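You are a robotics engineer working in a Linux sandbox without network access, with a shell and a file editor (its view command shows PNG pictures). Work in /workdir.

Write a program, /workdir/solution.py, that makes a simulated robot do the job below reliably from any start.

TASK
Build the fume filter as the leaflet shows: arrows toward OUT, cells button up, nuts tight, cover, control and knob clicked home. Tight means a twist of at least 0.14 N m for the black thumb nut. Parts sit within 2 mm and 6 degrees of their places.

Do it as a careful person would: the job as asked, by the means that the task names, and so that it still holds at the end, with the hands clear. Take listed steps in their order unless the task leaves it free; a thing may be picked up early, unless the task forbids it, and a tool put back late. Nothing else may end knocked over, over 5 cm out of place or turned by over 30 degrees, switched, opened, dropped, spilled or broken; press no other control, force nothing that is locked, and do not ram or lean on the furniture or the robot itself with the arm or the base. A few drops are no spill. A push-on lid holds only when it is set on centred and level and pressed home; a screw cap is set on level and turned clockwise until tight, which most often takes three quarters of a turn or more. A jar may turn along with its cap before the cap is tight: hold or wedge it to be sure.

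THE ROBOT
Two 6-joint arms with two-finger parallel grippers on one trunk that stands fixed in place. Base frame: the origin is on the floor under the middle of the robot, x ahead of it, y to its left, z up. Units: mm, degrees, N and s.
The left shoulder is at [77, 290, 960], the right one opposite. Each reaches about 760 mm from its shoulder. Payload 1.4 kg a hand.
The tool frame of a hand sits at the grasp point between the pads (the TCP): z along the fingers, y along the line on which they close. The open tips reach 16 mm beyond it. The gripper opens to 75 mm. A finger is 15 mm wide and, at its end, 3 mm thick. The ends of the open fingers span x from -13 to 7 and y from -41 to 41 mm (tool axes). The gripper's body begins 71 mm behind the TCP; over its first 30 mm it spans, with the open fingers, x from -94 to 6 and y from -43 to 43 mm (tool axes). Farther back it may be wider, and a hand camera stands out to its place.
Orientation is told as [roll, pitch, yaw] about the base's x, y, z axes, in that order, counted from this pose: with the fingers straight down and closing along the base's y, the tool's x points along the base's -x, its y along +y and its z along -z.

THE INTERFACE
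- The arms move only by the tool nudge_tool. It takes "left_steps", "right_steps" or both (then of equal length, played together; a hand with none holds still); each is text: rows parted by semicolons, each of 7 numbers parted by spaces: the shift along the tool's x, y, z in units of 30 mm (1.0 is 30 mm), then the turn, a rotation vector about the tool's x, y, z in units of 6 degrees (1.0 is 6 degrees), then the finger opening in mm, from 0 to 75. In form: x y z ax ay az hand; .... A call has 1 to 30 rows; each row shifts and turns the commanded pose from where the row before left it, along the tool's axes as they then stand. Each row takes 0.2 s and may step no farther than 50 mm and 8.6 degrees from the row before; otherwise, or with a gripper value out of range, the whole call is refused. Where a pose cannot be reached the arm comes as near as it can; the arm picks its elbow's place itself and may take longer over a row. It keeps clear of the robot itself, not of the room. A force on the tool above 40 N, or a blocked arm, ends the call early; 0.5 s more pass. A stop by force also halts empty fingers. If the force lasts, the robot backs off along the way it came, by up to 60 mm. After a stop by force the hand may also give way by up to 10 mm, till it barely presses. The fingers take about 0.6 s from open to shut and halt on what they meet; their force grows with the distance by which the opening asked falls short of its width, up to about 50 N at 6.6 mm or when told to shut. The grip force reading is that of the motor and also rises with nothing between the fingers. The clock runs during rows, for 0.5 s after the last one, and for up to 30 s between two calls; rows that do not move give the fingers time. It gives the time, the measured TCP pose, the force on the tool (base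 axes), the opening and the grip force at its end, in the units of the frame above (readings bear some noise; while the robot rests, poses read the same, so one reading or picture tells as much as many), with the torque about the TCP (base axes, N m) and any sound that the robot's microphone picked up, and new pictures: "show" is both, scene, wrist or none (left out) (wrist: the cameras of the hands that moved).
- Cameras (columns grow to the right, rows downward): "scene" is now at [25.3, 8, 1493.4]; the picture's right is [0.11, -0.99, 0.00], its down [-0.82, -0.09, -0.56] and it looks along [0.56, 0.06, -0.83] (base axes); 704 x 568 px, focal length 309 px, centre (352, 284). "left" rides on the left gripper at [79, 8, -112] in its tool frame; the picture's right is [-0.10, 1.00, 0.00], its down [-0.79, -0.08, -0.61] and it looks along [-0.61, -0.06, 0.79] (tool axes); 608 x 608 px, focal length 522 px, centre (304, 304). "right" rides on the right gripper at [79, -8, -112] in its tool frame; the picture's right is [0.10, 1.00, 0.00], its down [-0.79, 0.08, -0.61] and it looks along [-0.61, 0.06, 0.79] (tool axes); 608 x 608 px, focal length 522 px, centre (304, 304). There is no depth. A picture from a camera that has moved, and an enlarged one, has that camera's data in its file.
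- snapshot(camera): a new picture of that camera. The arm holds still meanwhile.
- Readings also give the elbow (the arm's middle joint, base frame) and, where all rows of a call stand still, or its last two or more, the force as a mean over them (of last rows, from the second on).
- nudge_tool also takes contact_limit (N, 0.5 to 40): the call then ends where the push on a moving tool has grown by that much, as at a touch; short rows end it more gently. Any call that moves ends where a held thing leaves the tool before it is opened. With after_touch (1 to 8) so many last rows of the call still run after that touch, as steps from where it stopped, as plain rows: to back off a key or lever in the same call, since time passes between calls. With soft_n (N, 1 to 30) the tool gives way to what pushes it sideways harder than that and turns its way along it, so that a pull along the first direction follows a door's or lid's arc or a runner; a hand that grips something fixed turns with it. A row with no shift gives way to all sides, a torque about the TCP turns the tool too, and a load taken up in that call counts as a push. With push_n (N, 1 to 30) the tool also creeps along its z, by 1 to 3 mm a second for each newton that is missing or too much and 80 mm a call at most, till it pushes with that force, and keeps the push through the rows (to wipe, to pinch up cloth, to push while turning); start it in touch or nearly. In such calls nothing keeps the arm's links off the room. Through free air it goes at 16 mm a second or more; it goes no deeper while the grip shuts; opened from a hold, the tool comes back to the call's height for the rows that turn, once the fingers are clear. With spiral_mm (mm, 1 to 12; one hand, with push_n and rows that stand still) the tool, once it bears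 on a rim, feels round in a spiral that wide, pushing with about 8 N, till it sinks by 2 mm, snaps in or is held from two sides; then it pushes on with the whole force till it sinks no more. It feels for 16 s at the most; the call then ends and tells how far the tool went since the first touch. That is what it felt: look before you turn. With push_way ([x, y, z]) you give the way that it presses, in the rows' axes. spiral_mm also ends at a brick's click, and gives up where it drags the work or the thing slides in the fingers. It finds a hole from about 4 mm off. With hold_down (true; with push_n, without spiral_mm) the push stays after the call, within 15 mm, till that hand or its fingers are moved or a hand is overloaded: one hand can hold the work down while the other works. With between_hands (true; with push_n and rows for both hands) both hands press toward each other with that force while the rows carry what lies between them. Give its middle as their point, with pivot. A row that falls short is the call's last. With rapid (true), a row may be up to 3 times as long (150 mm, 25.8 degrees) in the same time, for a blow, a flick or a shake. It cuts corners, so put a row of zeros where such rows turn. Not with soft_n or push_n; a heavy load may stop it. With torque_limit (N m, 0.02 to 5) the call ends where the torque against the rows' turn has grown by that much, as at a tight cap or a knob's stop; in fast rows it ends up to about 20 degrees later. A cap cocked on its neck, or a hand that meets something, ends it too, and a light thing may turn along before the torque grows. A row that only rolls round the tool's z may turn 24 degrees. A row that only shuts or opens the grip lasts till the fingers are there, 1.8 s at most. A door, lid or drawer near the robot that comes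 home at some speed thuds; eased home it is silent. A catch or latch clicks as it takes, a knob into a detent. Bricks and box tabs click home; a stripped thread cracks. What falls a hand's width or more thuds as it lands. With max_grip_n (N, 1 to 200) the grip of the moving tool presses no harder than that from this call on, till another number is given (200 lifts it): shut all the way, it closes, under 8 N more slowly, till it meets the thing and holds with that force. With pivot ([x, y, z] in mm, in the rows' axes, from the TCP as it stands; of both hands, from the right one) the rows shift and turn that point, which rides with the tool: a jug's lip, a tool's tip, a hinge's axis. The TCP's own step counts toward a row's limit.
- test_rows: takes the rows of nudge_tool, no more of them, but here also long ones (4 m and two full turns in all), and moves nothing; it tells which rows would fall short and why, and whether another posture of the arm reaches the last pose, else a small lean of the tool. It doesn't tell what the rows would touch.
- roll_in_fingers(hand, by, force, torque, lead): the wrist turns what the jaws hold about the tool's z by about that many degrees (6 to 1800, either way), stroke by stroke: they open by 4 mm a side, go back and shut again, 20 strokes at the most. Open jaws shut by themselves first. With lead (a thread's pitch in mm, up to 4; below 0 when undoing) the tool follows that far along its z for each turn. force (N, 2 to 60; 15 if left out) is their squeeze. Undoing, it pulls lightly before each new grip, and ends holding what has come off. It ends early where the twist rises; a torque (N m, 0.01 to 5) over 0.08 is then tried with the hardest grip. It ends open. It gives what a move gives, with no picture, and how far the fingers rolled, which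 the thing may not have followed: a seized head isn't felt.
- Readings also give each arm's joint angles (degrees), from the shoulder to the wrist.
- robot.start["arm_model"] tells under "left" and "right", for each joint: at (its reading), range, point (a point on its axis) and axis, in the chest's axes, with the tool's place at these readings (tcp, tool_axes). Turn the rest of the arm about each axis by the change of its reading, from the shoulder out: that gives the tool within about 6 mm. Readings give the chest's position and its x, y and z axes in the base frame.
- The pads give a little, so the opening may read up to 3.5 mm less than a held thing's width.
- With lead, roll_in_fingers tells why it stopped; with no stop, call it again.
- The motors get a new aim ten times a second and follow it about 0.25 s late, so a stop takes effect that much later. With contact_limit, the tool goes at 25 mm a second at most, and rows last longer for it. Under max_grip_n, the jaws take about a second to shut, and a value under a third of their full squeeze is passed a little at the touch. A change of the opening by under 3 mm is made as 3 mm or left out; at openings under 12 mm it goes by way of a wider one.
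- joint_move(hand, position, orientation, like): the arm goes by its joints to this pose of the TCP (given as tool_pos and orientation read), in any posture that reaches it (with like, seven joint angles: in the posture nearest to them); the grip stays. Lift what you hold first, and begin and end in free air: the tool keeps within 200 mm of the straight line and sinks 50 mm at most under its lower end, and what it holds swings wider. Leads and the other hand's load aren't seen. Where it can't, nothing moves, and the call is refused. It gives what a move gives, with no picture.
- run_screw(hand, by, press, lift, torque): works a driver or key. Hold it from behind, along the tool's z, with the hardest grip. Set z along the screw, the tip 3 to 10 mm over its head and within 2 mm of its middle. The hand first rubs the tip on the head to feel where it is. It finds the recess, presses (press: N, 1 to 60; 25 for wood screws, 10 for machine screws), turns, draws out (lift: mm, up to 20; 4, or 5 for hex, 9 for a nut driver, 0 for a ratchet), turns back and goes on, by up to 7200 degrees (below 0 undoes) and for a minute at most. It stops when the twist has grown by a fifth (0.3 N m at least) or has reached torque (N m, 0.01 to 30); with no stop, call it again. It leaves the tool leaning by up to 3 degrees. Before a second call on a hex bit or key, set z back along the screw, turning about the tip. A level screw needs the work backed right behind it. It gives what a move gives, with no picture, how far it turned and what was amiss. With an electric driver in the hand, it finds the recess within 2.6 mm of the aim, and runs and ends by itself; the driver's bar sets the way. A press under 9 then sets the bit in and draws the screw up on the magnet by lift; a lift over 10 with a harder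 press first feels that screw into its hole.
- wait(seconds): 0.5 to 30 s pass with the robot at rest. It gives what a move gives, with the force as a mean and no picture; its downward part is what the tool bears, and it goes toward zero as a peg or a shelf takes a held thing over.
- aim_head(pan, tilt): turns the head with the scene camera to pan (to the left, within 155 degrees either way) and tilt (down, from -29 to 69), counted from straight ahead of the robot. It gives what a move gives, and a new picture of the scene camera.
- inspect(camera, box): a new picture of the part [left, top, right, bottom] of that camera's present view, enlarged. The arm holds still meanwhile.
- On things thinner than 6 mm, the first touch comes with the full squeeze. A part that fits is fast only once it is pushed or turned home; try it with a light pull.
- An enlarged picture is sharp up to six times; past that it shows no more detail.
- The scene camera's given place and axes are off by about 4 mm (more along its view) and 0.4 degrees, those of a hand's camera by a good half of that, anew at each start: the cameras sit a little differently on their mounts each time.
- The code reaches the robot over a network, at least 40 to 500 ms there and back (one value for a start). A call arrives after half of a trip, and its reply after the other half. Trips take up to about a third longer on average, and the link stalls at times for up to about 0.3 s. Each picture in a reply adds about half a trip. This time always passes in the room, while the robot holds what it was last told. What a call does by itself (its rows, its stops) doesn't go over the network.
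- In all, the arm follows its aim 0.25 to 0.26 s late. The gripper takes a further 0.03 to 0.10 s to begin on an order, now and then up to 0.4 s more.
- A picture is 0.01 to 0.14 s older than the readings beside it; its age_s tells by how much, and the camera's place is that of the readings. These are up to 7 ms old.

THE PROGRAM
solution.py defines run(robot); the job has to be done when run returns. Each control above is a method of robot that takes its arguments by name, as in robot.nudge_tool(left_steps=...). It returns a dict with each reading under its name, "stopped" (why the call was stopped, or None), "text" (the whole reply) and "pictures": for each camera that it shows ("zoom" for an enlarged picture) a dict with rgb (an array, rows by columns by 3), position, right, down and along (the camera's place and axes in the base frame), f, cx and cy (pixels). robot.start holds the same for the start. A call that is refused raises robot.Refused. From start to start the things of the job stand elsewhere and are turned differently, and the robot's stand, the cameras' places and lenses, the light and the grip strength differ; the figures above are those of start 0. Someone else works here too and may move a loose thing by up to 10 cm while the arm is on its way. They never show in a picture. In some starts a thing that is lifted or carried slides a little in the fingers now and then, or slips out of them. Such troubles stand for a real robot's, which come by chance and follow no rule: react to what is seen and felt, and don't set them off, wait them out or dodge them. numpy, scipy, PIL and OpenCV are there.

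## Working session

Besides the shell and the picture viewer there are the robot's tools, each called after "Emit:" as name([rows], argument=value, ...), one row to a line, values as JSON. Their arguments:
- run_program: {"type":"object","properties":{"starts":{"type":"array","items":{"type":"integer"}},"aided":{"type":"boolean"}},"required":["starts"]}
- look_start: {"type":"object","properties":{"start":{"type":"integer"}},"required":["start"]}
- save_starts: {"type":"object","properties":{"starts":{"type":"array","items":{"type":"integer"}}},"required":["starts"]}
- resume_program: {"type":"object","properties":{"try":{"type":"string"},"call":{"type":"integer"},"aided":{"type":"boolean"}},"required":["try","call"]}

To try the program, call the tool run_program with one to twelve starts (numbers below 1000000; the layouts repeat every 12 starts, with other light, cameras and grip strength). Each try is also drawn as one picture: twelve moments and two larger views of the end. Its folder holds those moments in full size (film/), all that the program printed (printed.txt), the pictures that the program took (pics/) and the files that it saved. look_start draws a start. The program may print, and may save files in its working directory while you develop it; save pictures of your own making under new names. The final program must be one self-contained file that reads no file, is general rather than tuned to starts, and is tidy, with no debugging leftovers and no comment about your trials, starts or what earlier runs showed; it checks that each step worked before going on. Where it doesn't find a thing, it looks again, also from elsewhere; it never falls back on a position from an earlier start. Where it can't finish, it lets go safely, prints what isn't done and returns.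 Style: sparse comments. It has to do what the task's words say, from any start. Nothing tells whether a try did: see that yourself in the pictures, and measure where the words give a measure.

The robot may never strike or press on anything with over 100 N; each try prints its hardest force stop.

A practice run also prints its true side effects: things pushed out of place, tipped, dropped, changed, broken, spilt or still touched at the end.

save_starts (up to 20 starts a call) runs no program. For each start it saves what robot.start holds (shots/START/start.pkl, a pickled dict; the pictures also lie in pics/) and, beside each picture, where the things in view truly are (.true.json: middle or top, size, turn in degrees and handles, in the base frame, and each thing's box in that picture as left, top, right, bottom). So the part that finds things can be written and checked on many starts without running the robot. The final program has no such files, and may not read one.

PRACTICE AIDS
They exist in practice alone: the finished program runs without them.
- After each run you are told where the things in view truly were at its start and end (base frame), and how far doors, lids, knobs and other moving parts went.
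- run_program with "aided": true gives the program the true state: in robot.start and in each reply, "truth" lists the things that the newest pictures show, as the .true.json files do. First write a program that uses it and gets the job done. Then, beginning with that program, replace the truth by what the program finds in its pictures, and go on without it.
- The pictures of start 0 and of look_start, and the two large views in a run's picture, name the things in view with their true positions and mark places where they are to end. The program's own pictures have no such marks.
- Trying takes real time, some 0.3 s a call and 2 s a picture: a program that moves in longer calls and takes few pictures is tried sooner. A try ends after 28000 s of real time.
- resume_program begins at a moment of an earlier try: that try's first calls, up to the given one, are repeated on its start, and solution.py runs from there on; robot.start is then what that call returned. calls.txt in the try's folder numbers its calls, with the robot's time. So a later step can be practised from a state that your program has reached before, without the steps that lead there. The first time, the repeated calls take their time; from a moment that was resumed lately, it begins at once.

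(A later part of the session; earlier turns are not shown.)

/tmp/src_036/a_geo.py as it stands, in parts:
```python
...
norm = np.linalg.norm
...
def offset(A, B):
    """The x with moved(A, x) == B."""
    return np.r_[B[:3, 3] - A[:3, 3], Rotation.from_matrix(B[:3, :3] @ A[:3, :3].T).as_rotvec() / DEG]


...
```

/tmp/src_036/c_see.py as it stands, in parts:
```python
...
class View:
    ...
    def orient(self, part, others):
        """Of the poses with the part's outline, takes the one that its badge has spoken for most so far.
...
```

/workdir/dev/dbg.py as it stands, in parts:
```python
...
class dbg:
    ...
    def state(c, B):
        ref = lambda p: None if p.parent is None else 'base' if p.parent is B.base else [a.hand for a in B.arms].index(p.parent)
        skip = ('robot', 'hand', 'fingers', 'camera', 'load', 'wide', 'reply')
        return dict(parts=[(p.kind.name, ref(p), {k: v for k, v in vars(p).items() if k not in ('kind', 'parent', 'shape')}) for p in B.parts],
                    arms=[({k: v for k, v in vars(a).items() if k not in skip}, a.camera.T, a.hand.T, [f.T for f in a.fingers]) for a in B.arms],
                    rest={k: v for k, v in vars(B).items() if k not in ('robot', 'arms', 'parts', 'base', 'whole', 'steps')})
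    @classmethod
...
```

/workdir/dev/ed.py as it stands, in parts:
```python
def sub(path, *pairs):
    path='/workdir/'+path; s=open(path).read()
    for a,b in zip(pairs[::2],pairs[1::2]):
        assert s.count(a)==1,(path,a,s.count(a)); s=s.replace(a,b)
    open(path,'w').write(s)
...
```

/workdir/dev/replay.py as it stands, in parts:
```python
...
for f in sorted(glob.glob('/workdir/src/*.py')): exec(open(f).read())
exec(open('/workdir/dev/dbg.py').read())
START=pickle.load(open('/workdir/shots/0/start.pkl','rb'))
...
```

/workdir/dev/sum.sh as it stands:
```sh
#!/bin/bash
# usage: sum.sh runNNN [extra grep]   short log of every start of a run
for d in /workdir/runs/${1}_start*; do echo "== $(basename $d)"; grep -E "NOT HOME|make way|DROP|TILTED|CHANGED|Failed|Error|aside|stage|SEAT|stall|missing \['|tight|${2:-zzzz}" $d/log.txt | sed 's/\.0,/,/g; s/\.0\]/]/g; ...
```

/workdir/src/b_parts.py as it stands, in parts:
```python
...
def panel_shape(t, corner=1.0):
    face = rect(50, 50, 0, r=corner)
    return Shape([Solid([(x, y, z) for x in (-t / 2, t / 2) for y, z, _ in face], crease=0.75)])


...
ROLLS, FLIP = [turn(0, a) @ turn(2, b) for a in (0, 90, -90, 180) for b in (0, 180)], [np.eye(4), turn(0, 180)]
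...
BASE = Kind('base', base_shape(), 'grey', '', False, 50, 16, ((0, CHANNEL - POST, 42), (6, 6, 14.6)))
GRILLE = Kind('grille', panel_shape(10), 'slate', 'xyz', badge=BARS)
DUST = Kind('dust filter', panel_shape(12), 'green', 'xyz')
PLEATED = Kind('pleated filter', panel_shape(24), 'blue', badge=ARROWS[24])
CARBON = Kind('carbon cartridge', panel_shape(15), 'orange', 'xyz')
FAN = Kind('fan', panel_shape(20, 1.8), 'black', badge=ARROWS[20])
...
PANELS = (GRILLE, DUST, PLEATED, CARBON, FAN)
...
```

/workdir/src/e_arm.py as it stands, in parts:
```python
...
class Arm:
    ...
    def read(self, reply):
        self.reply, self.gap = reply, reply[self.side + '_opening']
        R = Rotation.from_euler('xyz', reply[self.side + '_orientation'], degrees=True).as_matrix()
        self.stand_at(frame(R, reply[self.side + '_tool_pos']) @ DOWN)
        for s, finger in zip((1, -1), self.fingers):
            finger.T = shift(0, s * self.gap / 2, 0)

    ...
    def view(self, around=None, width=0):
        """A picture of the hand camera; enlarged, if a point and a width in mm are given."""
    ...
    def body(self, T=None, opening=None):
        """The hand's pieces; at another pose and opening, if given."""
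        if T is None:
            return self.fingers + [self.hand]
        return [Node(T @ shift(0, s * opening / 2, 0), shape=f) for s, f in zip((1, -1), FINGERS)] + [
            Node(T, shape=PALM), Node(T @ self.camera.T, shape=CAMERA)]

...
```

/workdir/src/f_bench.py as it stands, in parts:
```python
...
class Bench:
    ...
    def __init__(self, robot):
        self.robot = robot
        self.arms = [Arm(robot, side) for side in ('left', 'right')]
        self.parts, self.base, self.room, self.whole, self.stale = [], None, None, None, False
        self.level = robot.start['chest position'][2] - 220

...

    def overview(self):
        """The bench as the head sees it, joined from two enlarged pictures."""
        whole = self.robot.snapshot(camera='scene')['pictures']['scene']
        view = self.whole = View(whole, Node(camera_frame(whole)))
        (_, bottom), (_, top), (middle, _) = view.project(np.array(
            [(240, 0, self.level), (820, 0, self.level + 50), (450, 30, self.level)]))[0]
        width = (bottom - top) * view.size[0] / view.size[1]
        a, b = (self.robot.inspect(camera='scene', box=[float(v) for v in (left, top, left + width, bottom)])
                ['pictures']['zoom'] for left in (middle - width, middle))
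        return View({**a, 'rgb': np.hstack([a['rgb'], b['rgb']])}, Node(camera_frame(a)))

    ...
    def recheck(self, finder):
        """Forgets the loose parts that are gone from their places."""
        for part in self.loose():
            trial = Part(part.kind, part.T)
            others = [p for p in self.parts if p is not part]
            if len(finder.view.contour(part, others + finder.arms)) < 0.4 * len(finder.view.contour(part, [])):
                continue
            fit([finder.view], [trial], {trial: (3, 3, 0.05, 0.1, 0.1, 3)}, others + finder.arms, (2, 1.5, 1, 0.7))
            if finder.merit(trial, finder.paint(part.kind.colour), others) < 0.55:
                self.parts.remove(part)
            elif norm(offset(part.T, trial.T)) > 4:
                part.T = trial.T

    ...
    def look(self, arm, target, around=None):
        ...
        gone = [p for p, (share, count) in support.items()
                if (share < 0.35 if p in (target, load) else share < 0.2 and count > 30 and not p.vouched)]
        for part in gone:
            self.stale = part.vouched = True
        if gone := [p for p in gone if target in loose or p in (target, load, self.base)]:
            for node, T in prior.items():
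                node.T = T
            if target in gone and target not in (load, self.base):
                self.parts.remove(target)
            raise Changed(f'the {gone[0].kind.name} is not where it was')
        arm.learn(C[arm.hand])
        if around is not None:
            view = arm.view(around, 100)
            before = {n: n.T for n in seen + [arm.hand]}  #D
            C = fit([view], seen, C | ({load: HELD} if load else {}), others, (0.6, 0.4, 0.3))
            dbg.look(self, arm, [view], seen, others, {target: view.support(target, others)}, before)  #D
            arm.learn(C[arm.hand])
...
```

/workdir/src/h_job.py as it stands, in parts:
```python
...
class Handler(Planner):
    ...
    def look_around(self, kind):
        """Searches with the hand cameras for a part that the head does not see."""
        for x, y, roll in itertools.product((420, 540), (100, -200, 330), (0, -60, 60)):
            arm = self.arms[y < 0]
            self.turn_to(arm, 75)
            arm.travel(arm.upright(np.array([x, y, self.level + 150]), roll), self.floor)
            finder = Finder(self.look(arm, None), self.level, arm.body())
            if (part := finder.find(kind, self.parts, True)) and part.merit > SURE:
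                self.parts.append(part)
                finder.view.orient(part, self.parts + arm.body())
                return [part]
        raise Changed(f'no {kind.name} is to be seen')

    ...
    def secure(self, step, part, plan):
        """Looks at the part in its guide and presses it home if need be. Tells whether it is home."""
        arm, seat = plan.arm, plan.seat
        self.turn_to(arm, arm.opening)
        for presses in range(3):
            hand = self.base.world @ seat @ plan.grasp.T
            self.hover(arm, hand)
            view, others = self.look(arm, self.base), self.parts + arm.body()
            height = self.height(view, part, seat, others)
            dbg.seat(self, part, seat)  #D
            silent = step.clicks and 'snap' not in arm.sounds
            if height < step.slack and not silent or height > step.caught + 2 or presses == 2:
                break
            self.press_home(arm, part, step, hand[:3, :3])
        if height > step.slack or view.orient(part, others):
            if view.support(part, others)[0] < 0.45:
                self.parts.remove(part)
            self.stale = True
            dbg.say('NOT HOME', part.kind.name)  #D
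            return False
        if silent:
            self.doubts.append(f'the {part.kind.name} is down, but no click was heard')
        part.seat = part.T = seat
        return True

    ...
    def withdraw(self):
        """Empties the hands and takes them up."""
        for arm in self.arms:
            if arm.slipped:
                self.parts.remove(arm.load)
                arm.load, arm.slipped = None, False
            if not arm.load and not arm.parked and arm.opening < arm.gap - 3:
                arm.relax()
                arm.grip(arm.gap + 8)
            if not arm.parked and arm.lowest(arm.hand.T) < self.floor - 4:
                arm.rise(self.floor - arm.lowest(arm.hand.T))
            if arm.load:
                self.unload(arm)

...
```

```bash
cd /workdir; W=140 dev/sum.sh 037 'refound|review' | grep -Ev "dropped on purpose|aside" | sed 's/(array.*), \([0-9.]*\))$/-> \1/; s/ S \([a-z ]*\) \[\([^]]*\)\].*true/ S \1 \2 |/; s/yaw.*//' | cut -c1-120
```

```text
== 037_start10
 33 51 DROP cell 77.90 [402.9 59.5 832.5]
 42 60 refound cell [401.4 59. 756.1] [0. 0. 1.] 1.2296879 -> 1.35
 52 83 DROP cell 76.67 [401. 59.9 831.6]
 61 92 refound cell [400.1 58.8 756.1] [0. 0. 1.] 1.2421814 -> 1.35
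 110 180 DROP damper ring 48.33 [ 473.7 -134.8 789.7]
 120 190 refound damper ring [ 475. -134.1 743.1] [-0. 0. 1.] 1.4768255 -> 1.48
 132 216 DROP damper ring 53.71 [ 473.4 -135.2 796.5]
 142 226 refound damper ring [ 474.4 -135.2 743.1] [-0. 0. 1.] 1.4787247 -> 1.48
 184 300 DROP knob 73.24 [387.5 -74.1 821.2]
 194 310 refound knob [387.8 -74.2 746.1] [0. 0. 1.] 1.438369 -> 1.45
 233 374 DROP speed control 55.37 [ 406.2 -128.5 804.9]
 243 384 refound speed control [ 406.3 -127.4 749.1] [ 0. -0. 1.] 1.2078974 -> 1.35
 338 536 DROP grille 58.65 [453.7 373.9 824.6]
 347 543 refound grille [453.1 375.2 764.1] [0. 0. 1.] 1.1526672 -> 1.14
 358 561 DROP grille 51.21 [453.8 373.6 816.9]
 367 568 refound grille [453.4 374.9 764.1] [0. 0. 1.] 1.1485687 -> 1.13
 410 632 S grille  -0. 0. -0.3 -0.3 -0.3 -0.  | [-59.2 9.5 31. ] 
 410 632 stage grille [686.4 142.8 764.1] left 6.55 10.00 48.99
 478 745 stall [ 0.3 -1.3 17.2 -0.6 -0. -0.3] [-0.2 2.1 0.8 -1.2 -0.3 -0.4] [-0.11, -0.88, 4.72]
 490 774 S grille  -0.1 -0. 0.4 -0.4 -0.3 0.1 | [59.8 9.2 31. ] 
 527 834 S dust filter  -0.1 -0. -0.4 -0.4 -0.3 -0.3 | [-44.9 10.1 31. ] 
 574 911 S pleated filter   0. -0.1 -0.4 -0.1 0.1 -0.5 | [-22.3 9.3 31. ] 
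 585 929 DROP carbon cartridge 54.98 [463.1 299.5 820.1]
 594 936 refound carbon cartridge [463.2 298.2 764.1] [ 0. -0. 1.] 1.2543113 -> 1.33
 605 954 DROP carbon cartridge 79.37 [462.9 296.2 843.8]
 614 962 refound carbon cartridge [460.1 252.5 746.6] [-1. 0. 0.] 1.2014968 -> 1.39
 614 962 TILTED [('carbon cartridge', [455, 247, 747], 90)]
 658 1033 S carbon cartridge  -0.1 0. -0.3 0. -0.7 -0.1 | [ 0.3 9.9 31. ] 
 658 1033 stage carbon cartridge [460.1 252.5 746.6] left 7.52 50.00 41.04
 722 1136 S carbon cartridge  -0. -0.1 -0.1 -0.2 -0.2 0.5 | [19.5 9.9 31. ] 
 733 1154 DROP fan 51.08 [577.7 294.9 810.4]
 744 1165 refound fan [557.4 252.2 749.1] [-1. -0. 0.] 1.1984972 -> 1.28
 744 1165 TILTED [('carbon cartridge', [419, -66, 771], 90), ('filter fan', [552, 246, 750], 90)]
 744 1165 stage fan [557.5 252.5 749.1] left 9.08 50.00 30.05
 809 1268 S fan  -0.1 -0. -0.5 -0.3 -0. -0.2 | [40.7 9.2 31. ] 
 846 1323 S cell   0.2 0.4 0.3 -0.6 0.2 0.  | [-29.2 -46.4 24. ] 
 879 1370 S cell   0. -0.1 0.4 0.1 -0.2 -0.  | [-55.4 -47.6 24. ] 
 891 1393 DROP cell cover 71.95 [ 410.8 -242.6 825.4]
 900 1402 refound cell cover [ 410.4 -242.5 751.1] [-0. -0. 1.] 1.4473711 -> 1.44
 900 1402 TILTED [('carbon cartridge', [419, -66, 771], 90)]
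 944 1472 S cell cover  -0.1 0. -0.2 0.4 -0.2 0.3 | [-42. -47.4 33. ] 
 976 1530 stall [ 0.3 -0.2 3.4 -0.1 -0.4 -0.2] [-0.3 2.5 0.9 -2.3 -0.5 -0.7] [-1.02, 0.71, 8.17]
 993 1566 S speed control  [ 0.1 -0. 0.6 0. 0.2 0. ] 
1006 1586 S speed control  [ 0.1 -0. -0.5 0. -0.1 -0.1] 
1025 1620 DROP hood 60.84 [ 647.8 -183.5 815.1]
1034 1628 refound hood [ 642.2 -184.8 762.6] [-0. 0. 1.] 1.224291 -> 1.25
1034 1628 TILTED [('carbon cartridge', [419, -66, 771], 90)]
1075 1697 S hood  -0.7 0.1 0.2 0.8 -0.1 -0.2 | [-0.4 9.2 50. ] 
1107 1744 S damper ring   0.1 0.1 -0.5 0. 0. -0.  | [ 0.4 52.3 65. ] 
1134 1780 S damper ring   0.2 0. -0.7 -0.1 0.1 0.  | [ 0.3 -32.6 65. ] 
1147 1803 DROP thumb nut 53.44 [ 427.7 -350.5 801.5]
1156 1812 survey level 739.13 missing ['thumb nut'] 
1156 1812 TILTED [('carbon cartridge', [418, -66, 771], 90)]
1165 1829 DROP thumb nut 60.22 [ 518.1 -284.3 804. ]
1174 1838 survey level 739.13 missing ['thumb nut', 'thumb nut'] 
1174 1838 TILTED [('carbon cartridge', [418, -66, 771], 90)]
1177 1844 stage thumb nut [332.8 51.1 750.2] left 6.76 22.07 29.97
1180 1849 CHANGED the thumb nut is not where it was
1188 1857 refound thumb nut [ 425.1 -348.8 750.2] [-1. 0. -0.] 0.911212 -> 1.4
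1189 1857 refound thumb nut [ 425.1 -348.8 750.2] [-1. 0. -0.] 0.911212 -> 1.41
1228 1915 S thumb nut   0.4 -0. 0.1 0.1 0.2 0.  | [ 0.4 52.3 81. ] 
1263 1967 S thumb nut   0. -0.1 1. 0.1 0.1 -0.  | [ 0.3 -32.6 81. ] 
1299 2019 S knob   0. -0. -0.1 0. -0. -0.  | [ 43.6 -46.8 34. ] 
1307 2026 review [('knob', 0.94), ('cell cover', 0.84), ('hood', 0.73), ('thumb nut', 0.91), ('thumb nut', 0.94)]
== 037_start7
 24 33 CHANGED the speed control is not where it was
 33 42 refound speed control [ 370.5 -289.7 747.9] [-0. 0. 1.] 1.3151067 -> 1.36
 107 170 DROP damper ring 64.78 [ 500.3 -106.1 806.8]
 117 179 refound damper ring [ 500.3 -105.6 741.9] [-0. 0. 1.] 1.4842637 -> 1.49
 174 273 DROP cell 51.43 [495.3 37.6 802.6]
 184 285 refound cell [493.4 39.7 754.9] [0. 0. 1.] 1.2967043 -> 1.4
 196 307 DROP cell 78.83 [493.3 39.6 831.3]
 205 317 refound cell [491.8 40.4 754.9] [0. 0. 1.] 1.2855177 -> 1.42
 307 482 S grille  -0.4 -0. 0.4 -0.2 -0. -0.1 | [-59.1 10.6 31. ] 
 333 528 stall [-0.2 0. 18.6 0.1 -0.4 -0.4] [-0.1 2.3 1.1 -2.2 -0.3 -0.2] [-1.19, 0.28, 8.44]
 345 546 S grille  -0. -0. 0.1 -0.2 0.1 -0.8 | [60.5 9.9 31. ] 
 389 617 S dust filter   0.1 -0. -0.5 -0.2 0.2 -0.2 | [-43.5 10. 31. ] 
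 404 640 DROP pleated filter 64.22 [554.8 246.7 824.1]
 413 649 refound pleated filter [555.8 209.2 750. ] [-1. 0. 0.] 1.1342669 -> 1.29
 414 649 refound cell [508.7 176.5 747. ] [-1. 0. -0.] 1.1267245 -> 1.35
 414 649 TILTED [('pleated filter', [553, 209, 752], 90), ('battery cell', [506, 176, 749], 90)]
 414 649 stage pleated filter [555.9 209.1 750. ] left 8.50 50.00 10.04
 444 698 stage pleated filter [469.2 354.6 750. ] left 5.99 50.00 29.99
 476 748 CHANGED the pleated filter faces another way
 483 756 TILTED [('pleated filter', [449, 386, 765], 90), ('battery cell', [506, 176, 749], 90)]
 483 756 stage pleated filter [451.6 386. 763. ] left 5.90 24.00 19.99
 517 812 stage pleated filter [449.3 386.2 763. ] left 5.52 24.00 0.02
 574 913 S pleated filter  -0.2 -0. 0. -0.3 -0.4 -0.4 | [-23. 10. 31.] 
 585 932 DROP carbon cartridge 79.21 [385.5 289.1 844.2]
 594 939 refound carbon cartridge [403.4 262.5 745.5] [-1. -0. 0.] 1.3873771 -> 1.37
 594 939 TILTED [('carbon cartridge', [401, 262, 747], 90), ('battery cell', [506, 176, 749], 90)]
 610 966 DROP carbon cartridge 48.77 [615.8 204.4 807.1]
 620 976 refound carbon cartridge [607.5 174.4 745.4] [-1. 0. -0.] 1.3812947 -> 1.44
 620 976 TILTED [('carbon cartridge', [401, 262, 747], 90), ('carbon cartridge', [604, 175, 747], 90), ('battery cell', 
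 620 976 stage carbon cartridge [403.5 262.5 745.5] left 5.75 50.00 29.97
 687 1087 S carbon cartridge  -0.4 -0. 0.3 -0.3 0. -0.2 | [ 1.1 10.6 31. ] 
 687 1087 stage carbon cartridge [607.6 174.6 745.4] left 6.87 50.00 30.00
 717 1134 stage carbon cartridge [438.9 248.3 745.5] left 8.75 50.00 30.00
 782 1248 stall [-0.1 -0.9 16.9 0.1 -0.3 -0.1] [-0.3 1.9 1.9 -2.6 -0.6 -0.2] [0.67, -1, 6.99]
 791 1259 S carbon cartridge  -0. -0.1 -0.2 -0.2 -0.4 0.4 | [20.1 9.2 31. ] 
 803 1278 DROP fan 60.57 [654.8 285. 815.7]
 813 1289 refound fan [607.9 277. 763. ] [0. 0. 1.] 1.1810609 -> 1.3
 813 1289 TILTED [('carbon cartridge', [439, -50, 771], 90), ('carbon cartridge', [425, -63, 771], 180), ('filter fan', 
 813 1289 stage fan [607.8 277.1 763. ] left 6.48 20.00 35.96
 874 1385 S fan  -0.1 -0. 0.3 -0.9 -0.3 -0.1 | [41.4 9.9 31. ] 
 921 1461 S cell   0.1 -0.1 -0.6 0.3 0.2 0.  | [-28.5 -47.1 24. ] 
 921 1461 stage cell [508. 173.8 747. ] left 6.30 18.05 30.01
 937 1488 CHANGED stopped in row 7 (left hand): the held thing left the tool
 946 1497 refound cell [506.6 177. 747. ] [-1. -0. -0.] 0.9926307 -> 1.36
 946 1497 TILTED [('carbon cartridge', [439, -50, 771], 90), ('carbon cartridge', [425, -63, 771], 180), ('battery cell'
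 946 1497 stage cell [506.8 177.8 747. ] left 6.27 18.05 30.00
 976 1545 CHANGED the cell faces another way
 983 1552 TILTED [('carbon cartridge', [439, -50, 771], 90), ('carbon cartridge', [425, -63, 771], 180), ('battery cell'
 983 1552 stage cell [440.3 219.1 755. ] left 4.85 18.05 19.99
1015 1607 CHANGED the cell is not where it was
1023 1614 refound cell [434.2 177.2 747. ] [-1. 0. -0.] 1.3068107 -> 1.39
1023 1614 TILTED [('carbon cartridge', [439, -50, 771], 90), ('carbon cartridge', [425, -63, 771], 180), ('battery cell'
1023 1614 stage cell [434.2 177.1 747. ] left 6.24 18.05 0.00
1050 1658 stage cell [425.5 187.8 747. ] left 6.64 18.05 30.00
1126 1777 S cell   0.1 0.2 0.7 -0.2 -0.4 0.  | [-55.4 -46.2 24. ] 
1144 1812 DROP cell cover 75.28 [ 467. -256.8 826.6]
1153 1822 refound cell cover [ 468. -255.2 749.9] [ 0. -0. 1.] 1.472971 -> 1.49
1153 1822 TILTED [('carbon cartridge', [439, -50, 771], 90), ('carbon cartridge', [425, -63, 771], 180)]
1184 1870 S cell cover  -0.2 0.2 -0.1 0.1 -0.1 0.3 | [-41.3 -46.7 33. ] 
1194 1886 DROP speed control 58.16 [ 368.8 -289.7 809.7]
1204 1894 refound speed control [ 368.9 -289. 747.9] [-0. -0. 1.] 1.3359109 -> 1.34
1204 1894 TILTED [('carbon cartridge', [439, -50, 771], 90), ('carbon cartridge', [425, -63, 771], 180)]
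1257 2003 stall [-0.2 -0.6 3.1 0. -0.1 -0. ] [-0.3 2.5 0.8 -2.1 -0.3 -0.5] [-1.34, 0.78, 8.28]
1269 2026 S speed control  [ 0.3 -0. -1.1 0. 0.2 -0. ] 
1288 2058 DROP hood 63.48 [ 668.7 -193.4 817.7]
1297 2066 refound hood [ 663.4 -193.2 761.4] [-0. 0. 1.] 1.2508084 -> 1.33
1297 2066 TILTED [('carbon cartridge', [439, -50, 771], 90), ('carbon cartridge', [426, -63, 771], 180)]
1340 2138 S hood   0.8 -0.1 0.4 0.8 -0.1 -0.  | [ 0.3 8.5 50. ] 
1351 2159 DROP damper ring 60.28 [ 513.2 -184.5 800.4]
1361 2169 refound damper ring [ 513.6 -183.1 741.9] [-0. -0. 1.] 1.4740349 -> 1.49
1361 2169 TILTED [('carbon cartridge', [439, -49, 771], 90), ('carbon cartridge', [426, -63, 771], 180)]
1402 2228 S damper ring   0. -0.2 -1.5 0. 0. 0.  | [ 0.4 50.9 65. ] 
1435 2274 S damper ring  -0.3 0.3 0.7 -0. -0. 0.  | [ -1.1 -32.5 65. ] 
1444 2292 DROP thumb nut 79.90 [ 432.2 -312.8 824.7]
1453 2300 refound thumb nut [ 431.4 -310.5 749. ] [-1. -0. 0.] 1.0884488 -> 1.43
1453 2300 TILTED [('carbon cartridge', [439, -49, 771], 90), ('carbon cartridge', [426, -63, 771], 180)]
1462 2316 DROP thumb nut 60.08 [ 429.8 -312.6 806. ]
1472 2325 refound thumb nut [ 428.9 -310.1 749. ] [-1. 0. 0.] 1.0852389 -> 1.42
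1472 2325 TILTED [('carbon cartridge', [439, -49, 771], 90), ('carbon cartridge', [426, -63, 771], 180)]
1519 2392 S thumb nut  -0.2 0.3 -1.5 -0.2 -0.1 0.  | [ 0.4 52.3 81. ] 
1519 2392 stage thumb nut [ 625.8 -323.6 744.4] right 3.17 22.07 30.01
1611 2528 S thumb nut   0.1 -0. 0.3 -0.1 -0. 0.  | [ -0.4 -31.8 81. ] 
1624 2554 DROP knob 54.39 [ 484.5 -363.2 799.7]
1634 2563 refound knob [ 485.5 -363.4 744.9] [ 0. -0. 1.] 1.4310195 -> 1.48
1634 2563 TILTED [('carbon cartridge', [439, -50, 771], 90), ('carbon cartridge', [426, -63, 771], 180)]
1695 2674 S knob  0.3 0. 0.5 0. 0.1 0.  | [ 44.4 -46.1 34. ] 
1702 2683 TILTED [('carbon cartridge', [439, -50, 771], 90), ('carbon cartridge', [426, -63, 771], 180)]
1703 2683 review [('thumb nut', 0.9), ('cell cover', 0.9), ('hood', 0.74), ('thumb nut', 0.9), ('knob', 0.9)]
== 037_start8
 149 236 S grille  -0.2 0. 0.3 -0.5 0.1 0.1 | [-59.2 10.9 31. ] 
 187 295 S grille  -0. -0.1 0.1 0.1 -0.2 -0.8 | [59.6 10.3 31. ] 
 213 334 S dust filter  -0. -0.1 0.1 -0.5 -0.1 -0.  | [-43.7 10.7 31. ] 
 259 414 S pleated filter  -0.2 -0.1 -0.5 -0.1 -0.4 0.  | [-23.2 9.6 31. ] 
 292 467 S carbon cartridge  -0.2 -0. 0.2 -0.4 -0.5 -0.1 | [ 0.2 9.9 31. ] 
 301 484 DROP carbon cartridge 48.60 [530.7 279.5 803.2]
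 310 493 refound carbon cartridge [530.4 280.8 758.6] [-0. -0. 1.] 1.2469853 -> 1.38
 335 533 S carbon cartridge  -0.1 -0.1 0.2 -0.7 0. 0.1 | [19.3 10.3 31. ] 
 348 555 DROP fan 64.08 [612. 237.6 817.7]
 357 564 refound fan [572. 282.5 743.6] [-1. 0. -0.] 1.2325054 -> 1.36
 357 564 TILTED [('filter fan', [571, 294, 750], 90)]
 357 564 stage fan [572.1 282.7 743.6] left 6.91 50.00 35.99
 428 684 S fan  -0. -0. 0.1 -0.3 -0.1 0.  | [40.5 9.9 31. ] 
 461 735 S cell   0. -0.2 -0.6 0.5 0.1 0.  | [-29.1 -47.6 24. ] 
 471 753 DROP cell 57.74 [315.8 112.9 808.5]
 481 762 refound cell [317.4 113.7 750.6] [0. 0. 1.] 1.2636096 -> 1.36
 491 782 DROP cell 48.49 [314.6 111.8 800.8]
 501 791 refound cell [315.6 112.9 750.6] [ 0. -0. 1.] 1.2720423 -> 1.36
 532 841 S cell   0.1 0.1 -0.5 -0. 0.1 -0.  | [-54.6 -47.1 24. ] 
 543 864 DROP cell cover 66.11 [ 342.5 -205. 814.9]
 552 875 refound cell cover [ 343.7 -205.6 745.6] [0. 0. 1.] 1.4852386 -> 1.46
 587 936 S cell cover  -0. -0. -0.2 0.4 -0.1 0.2 | [-41.3 -46.7 33. ] 
 597 954 DROP speed control 70.16 [ 419.5 -184.1 815.1]
 606 961 refound speed control [ 417.2 -184.6 743.6] [-0. -0. 1.] 1.1887335 -> 1.31
 634 1020 stall [-0.2 2. 3.4 -0.4 -0.4 0.9] [ 0. 2.6 0.8 -2.3 -0.3 -0.1] [-0.7, -0.24, 8.77]
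 649 1044 S speed control  [ 0.2 -0.1 -0.4 0.1 0.4 -0.2] 
 664 1067 S speed control  [ 0.2 0. -1. 0.2 0.1 -0.2] 
 686 1105 DROP hood 79.88 [ 608.8 -216.6 830.1]
 695 1113 refound hood [ 599.4 -213.7 757.1] [-0. 0. 1.] 1.2806655 -> 1.29
 731 1183 stall [ 0.8 0.5 26.9 -0. -0.2 0.3] [-0.1 1.7 1.4 -2. -0.6 -0.2] [-0.24, 0.56, 6.17]
 743 1198 S hood  -0.6 -0.1 0.2 0.4 0.1 0.1 | [-0.4 9.2 50. ] 
 755 1225 DROP damper ring 54.60 [ 441.3 -257.1 793.2]
 765 1234 refound damper ring [ 442.9 -258.8 737.6] [-0. 0. 1.] 1.4700897 -> 1.48
 810 1302 S damper ring   0.1 -0. -0.3 0. 0. 0.  | [ 1.1 51.6 65. ] 
 825 1329 DROP damper ring 53.71 [527.8 -91.5 788.4]
 835 1338 refound damper ring [527. -93.7 737.6] [-0. 0. 1.] 1.4687766 -> 1.48
 870 1388 S damper ring   0. 0.1 -1.4 -0.1 0.1 0.  | [ 1. -31.9 65. ] 
 879 1404 DROP thumb nut 63.64 [ 474.5 -322.6 803.3]
 889 1414 refound thumb nut [ 476.6 -325.5 740.1] [ 0. -0. 1.] 1.223632 -> 1.41
 919 1458 S thumb nut  -0.2 -0.2 -0. 0.2 0. -0.  | [-0.3 51.7 81. ] 
 928 1474 DROP thumb nut 48.15 [ 516.1 -201.8 787.6]
 938 1484 refound thumb nut [ 517.8 -204.3 740.1] [ 0. -0. 1.] 1.1775682 -> 1.39
 967 1527 S thumb nut  -0. -0.1 0.3 0. 0.1 -0.  | [ 0.3 -32.6 81. ] 
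 981 1556 DROP knob 71.26 [433.5 261.8 813.8]
 991 1565 refound knob [433.9 262.9 740.6] [0. 0. 1.] 1.41961 -> 1.47
1026 1622 S knob  -0. 0. 0. 0.3 -0.1 0.  | [ 43.6 -46.8 34. ] 
1035 1633 review [('cell cover', 0.92), ('hood', 0.78), ('thumb nut', 0.95), ('thumb nut', 0.93), ('knob', 0.94)]
== 037_start9
 31 51 DROP knob 46.19 [ 426. -166.6 792.7]
 41 60 refound knob [ 425.1 -167. 745.4] [ 0. -0. 1.] 1.4545307 -> 1.49
 76 124 DROP damper ring 71.61 [ 455.6 -112.2 812.8]
 86 134 refound damper ring [ 455.5 -113.2 742.4] [-0. 0. 1.] 1.4914324 -> 1.49
 121 197 DROP cell 72.45 [375.4 -54. 827. ]
 130 206 refound cell [375.6 -54.4 755.4] [ 0. -0. 1.] 1.2979661 -> 1.41
 237 377 S grille  -0.3 -0. -0.6 -0. -0.3 -0.1 | [-58.9 9.6 31. ] 
 252 403 DROP grille 73.09 [603.3 125. 832.8]
 261 414 refound grille [603.1 128.8 763.4] [-0. -0. 1.] 1.0669928 -> 1.24
 272 438 DROP grille 48.14 [601.8 129. 806.7]
 282 450 refound grille [602.3 132.9 763.4] [-0. 0. 1.] 1.0607785 -> 1.2
 311 509 stall [ 0.3 -1.8 18.5 0.2 -0.7 -0.3] [-0.2 1.8 1.7 -2.4 -0.6 -0.6] [-0.53, 0.17, 7.99]
 323 529 S grille  -0.1 -0. 0.2 -0.1 -0.1 -0.6 | [59.9 10.2 31. ] 
 339 556 DROP dust filter 62.92 [528. 99. 824.3]
 348 566 refound dust filter [531.2 99.4 763.4] [-0. -0. 1.] 1.3623857 -> 1.43
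 377 616 S dust filter  -0.3 -0. -0.5 -0.1 0.2 -0.1 | [-45.4 9.1 31. ] 
 388 635 DROP pleated filter 47.50 [556.1 373.2 808.3]
 397 644 refound pleated filter [578.4 402. 750.4] [-1. -0. -0.] 1.2461779 -> 1.37
 397 644 TILTED [('pleated filter', [580, 412, 752], 90)]
 397 644 stage pleated filter [578.4 401.9 750.4] left 6.94 50.00 20.03
 427 698 stage pleated filter [438.8 399.7 750.4] left 7.53 50.00 36.00
 430 705 CHANGED the pleated filter faces another way
 437 712 TILTED [('pleated filter', [439, 409, 752], 90)]
 437 712 stage pleated filter [437.4 400.1 750.4] left 7.52 50.00 36.01
 475 784 stage pleated filter [440.3 407.6 763.4] left 5.49 24.00 0.00
 541 912 S pleated filter   0.1 -0.1 0.1 -0.3 0.2 -0.1 | [-22.8 9.5 31. ] 
 553 932 DROP carbon cartridge 50.85 [502. 266.2 813.9]
 562 941 refound carbon cartridge [502. 265.7 763.4] [-0. -0. 1.] 1.3116012 -> 1.37
 573 962 DROP carbon cartridge 62.57 [499.9 264.6 824.1]
 582 971 refound carbon cartridge [450.9 283.8 745.9] [-1. -0. -0.] 1.3386912 -> 1.43
 582 971 TILTED [('carbon cartridge', [451, 293, 747], 90)]
 642 1077 S carbon cartridge  -0.3 -0.1 -0.2 0. 0.3 -0.2 | [ 0.5 9.2 31. ] 
 642 1077 stage carbon cartridge [450.9 283.9 745.9] left 7.50 50.00 40.96
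 683 1150 CHANGED the carbon cartridge was not gripped
 692 1159 refound carbon cartridge [446.7 328.5 745.9] [-1. -0. -0.] 1.3740057 -> 1.43
 692 1159 TILTED [('carbon cartridge', [447, 338, 747], 90)]
 692 1159 stage carbon cartridge [446.5 328.6 745.9] left 7.38 50.00 40.96
 759 1283 stall [ 1.6 -0.9 18.8 -0.2 -0.5 0.4] [-0.1 2.3 1.8 -2.6 -0.7 -0.3] [1.38, -1.45, 10.65]
 782 1336 stall [ 1.1 -1.9 18.8 -0.5 -0.3 -1. ] [-0.1 2.5 1.7 -2.5 -0.5 -0.4] [1.06, -1.49, 9.63]
 791 1359 S carbon cartridge   0. -0.1 0.2 -0.3 -0.2 0.3 | [18.9 10.9 31. ] 
 824 1412 S fan  -0. -0.1 -0.2 -0.2 0. 0.5 | [40.1 9.9 31. ] 
 843 1452 DROP cell 49.11 [ 451.7 -185.2 803.6]
 853 1462 refound cell [ 434.2 -166.5 747.4] [-1. 0. 0.] 1.3293376 -> 1.43
 853 1462 TILTED [('carbon cartridge', [420, -63, 771], 90), ('battery cell', [432, -157, 749], 90)]
 884 1514 S cell   0.1 0.1 -0. -0. 0. 0.  | [-28.9 -47.2 24. ] 
 884 1514 stage cell [ 434.4 -166.5 747.4] left 9.75 18.05 29.99
 952 1631 S cell   0.1 0.3 0.5 -0.5 -0.1 -0.  | [-55.1 -46.9 24. ] 
 964 1655 DROP cell cover 58.48 [ 476.4 -311.6 809.6]
 974 1665 refound cell cover [ 477.1 -310.8 750.4] [ 0. -0. 1.] 1.488384 -> 1.48
 974 1665 TILTED [('carbon cartridge', [420, -63, 771], 90)]
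1009 1723 S cell cover  -0.2 0.1 -0.3 0.2 -0.2 -0.  | [-41.7 -47.4 33. ] 
1022 1748 DROP speed control 64.74 [ 427.6 -235.5 814. ]
1032 1758 refound speed control [ 428. -235.6 748.4] [-0. -0. 1.] 1.2453978 -> 1.34
1032 1758 TILTED [('carbon cartridge', [420, -63, 771], 90)]
1067 1823 S speed control   0.2 -0. -0.7 0. 0.1 -0.1 | [ 43.8 -46.7 21. ] 
1088 1864 DROP hood 62.77 [ 666.8 -261.1 807.8]
1098 1875 refound hood [ 668.8 -261.6 761.9] [-0. 0. 1.] 1.2548391 -> 1.34
1098 1875 TILTED [('carbon cartridge', [420, -63, 771], 90)]
1141 1952 S hood   0.4 -0. 0.1 0.6 0. -0.1 | [ 0. 8.5 50. ] 
1152 1975 DROP damper ring 56.67 [ 511.3 -230. 799.3]
1162 1985 refound damper ring [ 510.6 -230.1 742.4] [-0. 0. 1.] 1.4904785 -> 1.49
1162 1985 TILTED [('carbon cartridge', [420, -63, 771], 90)]
1201 2048 S damper ring   0.1 0.3 -0.6 0. 0. 0.  | [ 0.7 51.6 65. ] 
1247 2118 S damper ring   0.1 -0.1 -0.3 0. 0.1 0.  | [ 0. -32.5 65. ] 
1279 2165 S thumb nut   0. 0.1 -1.3 -0. -0. 0.  | [ 0. 50.9 81. ] 
1304 2203 S thumb nut   0.1 -0. 0.3 -0.1 0. -0.  | [ 0.7 -31.8 81. ] 
1339 2267 stall [ 0.5 0.7 5.6 0.4 -0.2 -0.4] [-0.1 2.9 1.3 -2.7 -0.5 -0.6] [-0.85, 0.95, 10.36]
1349 2290 S knob  [ 0.1 0. 0.5 0.1 0.1 -0. ] 
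1356 2300 TILTED [('carbon cartridge', [421, -64, 771], 90)]
1357 2300 review [('thumb nut', 0.94), ('thumb nut', 0.91), ('knob', 0.92), ('cell cover', 0.94), ('hood', 0.74)]
```

```bash
cd /workdir; ls runs/012_start0 runs/012_start0/pics | head -70 | tr '\n' ' '; ls pics | head -20 | tr '\n' ' '; ls /tmp/*.png /tmp/*.jpg 2>/dev/null | head -40 | tr '\n' ' '; ls runs/00[1-4]_*/pics | head -40 | tr '\n' ' '; cat dev/grid.py
```

```text
runs/012_start0: calls.txt film film.png log.pkl pics printed.txt solution.py  runs/012_start0/pics: 000_left.json 000_left.png 000_right.json 000_right.png 000_scene.json 000_scene.png 002_right.json 002_right.png 004_zoom.json 004_zoom.png 005_right.json 005_right.png 006_zoom.json 006_zoom.png 007_right.json 007_right.png 009_zoom.json 009_zoom.png 010_right.json 010_right.png 011_zoom.json 011_zoom.png 012_right.json 012_right.png 014_zoom.json 014_zoom.png 015_right.json 015_right.png 017_zoom.json 017_zoom.png 018_right.json 018_right.png 019_zoom.json 019_zoom.png 020_right.json 020_right.png 022_zoom.json 022_zoom.png 023_right.json 023_right.png 025_zoom.json 025_zoom.png 026_right.json 026_right.png 027_zoom.json 027_zoom.png 028_right.json 028_right.png 030_zoom.json 030_zoom.png 031_right.json 031_right.png 033_zoom.json 033_zoom.png 034_right.json 034_right.png 035_zoom.json 035_zoom.png 036_right.json 036_right.png /tmp/a.png /tmp/m.jpg /tmp/m.png /tmp/m1.png /tmp/m2.png /tmp/m3.png /tmp/p.png runs/002_start0/pics: 000_left.json 000_left.png 000_right.json 000_right.png 000_scene.json 000_scene.png 001_zoom.json 001_zoom.png 002_zoom.json 002_zoom.png 003_scene.json 003_scene.png 004_zoom.json 004_zoom.png  runs/003_start0/pics: 000_left.json 000_left.png 000_right.json 000_right.png 000_scene.json 000_scene.png 003_scene.json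 003_scene.png 004_zoom.json 004_zoom.png 005_zoom.json 005_zoom.png 006_zoom.json 006_zoom.png 007_zoom.json 007_zoom.png 008_zoom.json 008_zoom.png 009_zoom.json 009_zoom.png 010_zoom.json 010_zoom.png 011_scene.json import sys,cv2,numpy as np
def grid(files,cols,w=None,crop=None,out='/tmp/m.jpg'):
    ims=[]
    for f in files:
        im=cv2.imread(f) if isinstance(f,str) else f
        if crop: h,ww=im.shape[:2]; im=im[int(h*(.5-crop/2)):int(h*(.5+crop/2)),int(ww*(.5-crop/2)):int(ww*(.5+crop/2))]
        if w: im=cv2.resize(im,(w,im.shape[0]*w//im.shape[1]),interpolation=cv2.INTER_AREA if w<im.shape[1] else cv2.INTER_CUBIC)
        if isinstance(f,str): cv2.putText(im,f.split('start')[-1][:-4],(3,12),0,.4,(0,255,255))
        ims.append(im)
    H=max(i.shape[0] for i in ims); W=max(i.shape[1] for i in ims)
    ims=[cv2.copyMakeBorder(i,0,H-i.shape[0],0,W-i.shape[1],0) for i in ims]
    while len(ims)%cols: ims.append(ims[0]*0)
    cv2.imwrite(out,np.vstack([np.hstack(ims[i:i+cols]) for i in range(0,len(ims),cols)]),[1,90])
if __name__=='__main__': grid(sys.argv[4:],int(sys.argv[1]),int(sys.argv[2]),float(sys.argv[3]))
```

```bash
cd /workdir; python dev/grid.py 6 260 0 $(ls runs/012_start0/pics/*zoom.png | head -24); cp /tmp/m.jpg /tmp/m1.jpg; python dev/grid.py 4 440 0 $(ls runs/003_start0/pics/*zoom.png | head -8)
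```

```text
(no output)
```

View /tmp/m1.jpg

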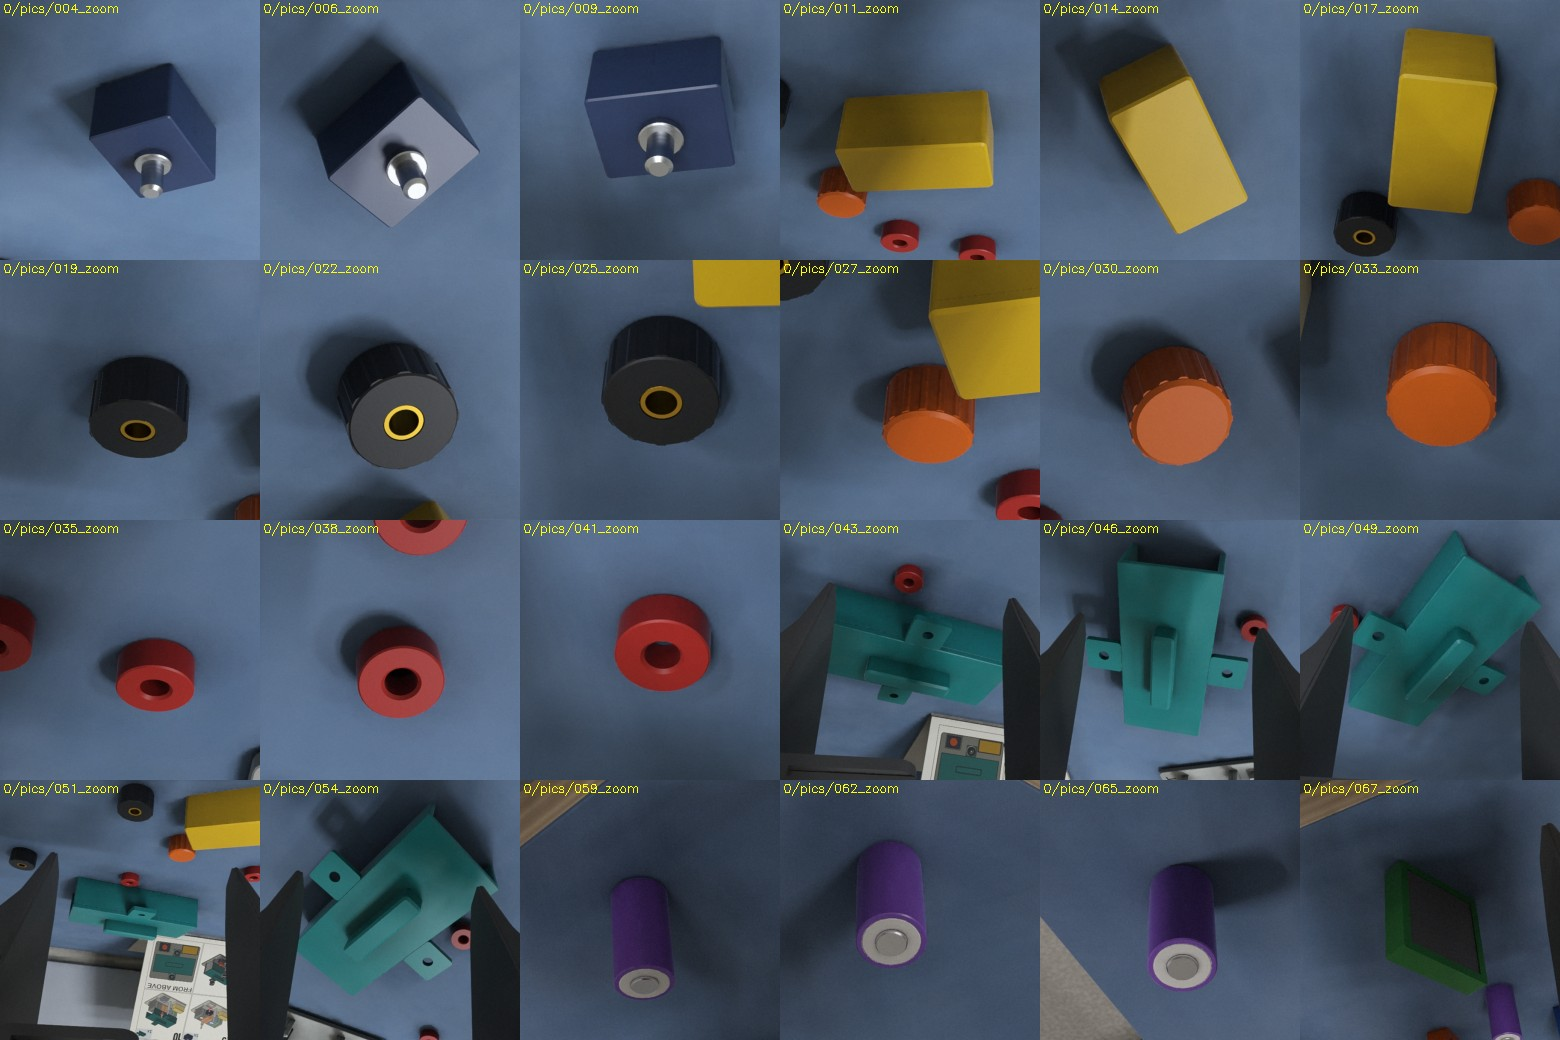

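View /tmp/m.jpg

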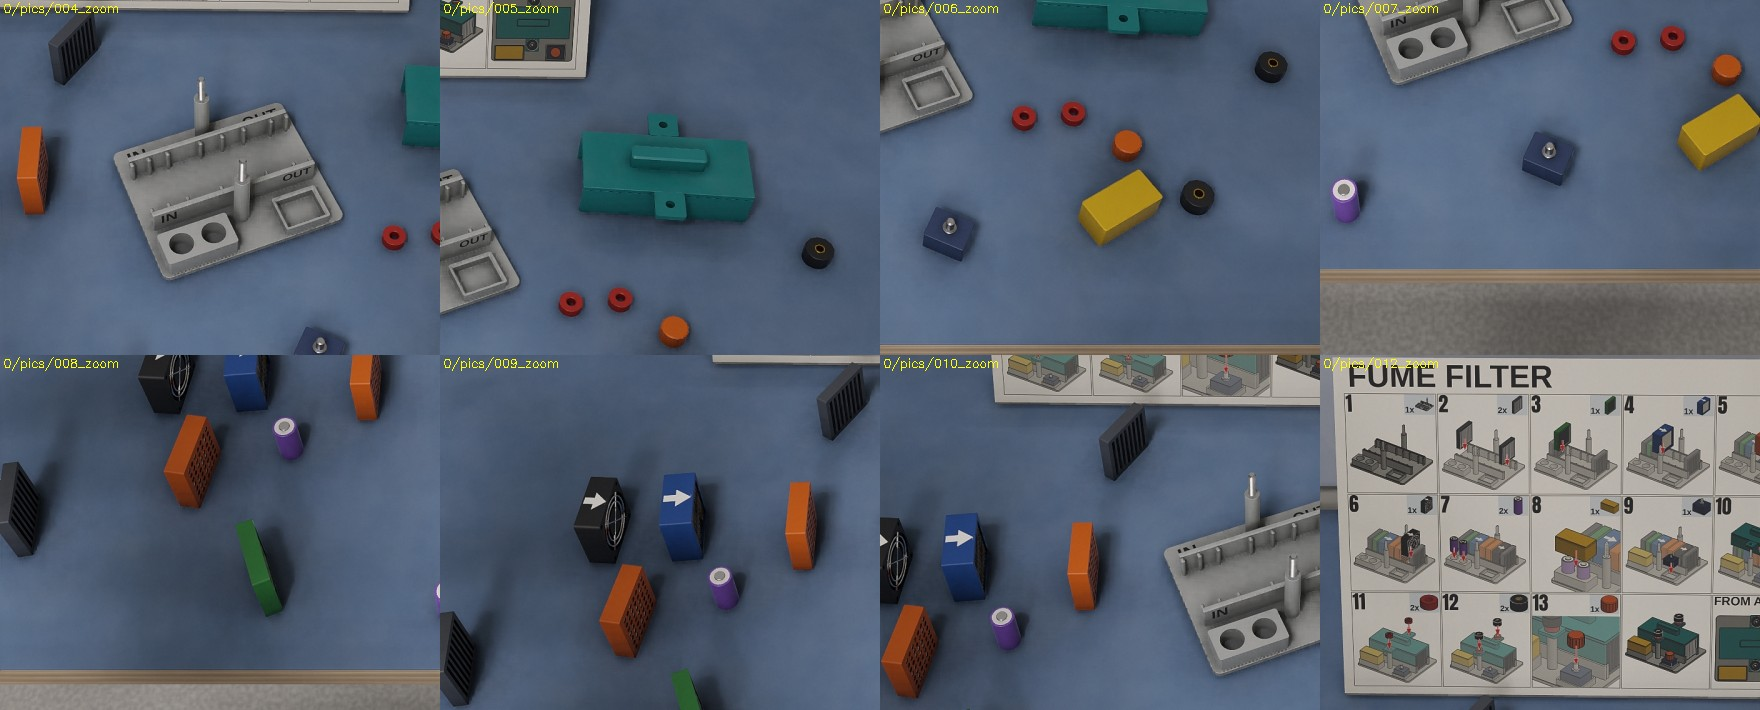

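```bash
cd /workdir; cat > /tmp/e3.py <<'E'
exec(open('/workdir/dev/ed.py').read())
B='src/f_bench.py'; J='src/h_job.py'; P='src/b_parts.py'
sub(B,"self.parts, self.base, self.room, self.whole, self.stale = [], None, None, None, False","self.parts, self.lost, self.base, self.room, self.whole, self.stale = [], {}, None, None, None, False",
"    def overview(self):",'''    def forget(self, part):
        self.parts.remove(part)
        self.lost[part.kind] = part.world

    def welcome(self, part, view, arms):
        """Takes in a part that has turned up. A panel has most likely tumbled no farther than it had to."""
        if part.kind in PANELS and part.kind in self.lost:
            part.T = min((part.T @ A for A in ROLLS), key=lambda T: norm(offset(self.lost[part.kind], T)[3:]))
        self.parts.append(part)
        view.orient(part, self.parts + arms)

    def overview(self):''',
"""others) < 0.55:
                self.parts.remove(part)""","""others) < 0.55:
                self.forget(part)""",
"""                    self.parts.append(part)
                    near.view.orient(part, self.parts + finder.arms)
""","""                    self.welcome(part, near.view, finder.arms)
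""","                self.parts.remove(target)","                self.forget(target)")
sub(J,"""                self.parts.append(part)
                finder.view.orient(part, self.parts + arm.body())
""","""                self.welcome(part, finder.view, arm.body())
""","                self.parts.remove(part)\n            self.stale","                self.forget(part)\n            self.stale","self.parts.remove(arm.load)","self.forget(arm.load)")
sub(P,"'slate', 'xyz'","'slate', 'z'","'green', 'xyz'","'green', 'z'","panel_shape(15), 'orange', 'xyz'","panel_shape(15), 'orange', 'z'")
sub('dev/dbg.py',"'whole', 'steps')","'whole', 'steps', 'lost')")
E
python /tmp/e3.py; ls runs/037_start10/ | grep -E "_11[4-9]" | tr '\n' ' '; python - <<'E'
import cv2,numpy as np
a=cv2.imread('/workdir/runs/037_start10/s_1174.jpg'); b=cv2.imread('/workdir/runs/037_start10/l_1177.jpg')
cv2.imwrite('/tmp/m.jpg',np.hstack([a[:,500:],cv2.resize(b,(568,568))]))
E
```

```text
k_1143.pkl k_1159.pkl k_1161.pkl k_1177.pkl k_1180.pkl k_1192.pkl k_1194.pkl k_1198.pkl l_1143.jpg l_1159.jpg l_1161.jpg l_1177.jpg l_1180.jpg l_1192.jpg l_1194.jpg l_1198.jpg s_1156.jpg s_1174.jpg s_1189.jpg v_1156.pkl v_1174.pkl v_1189.pkl 
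```

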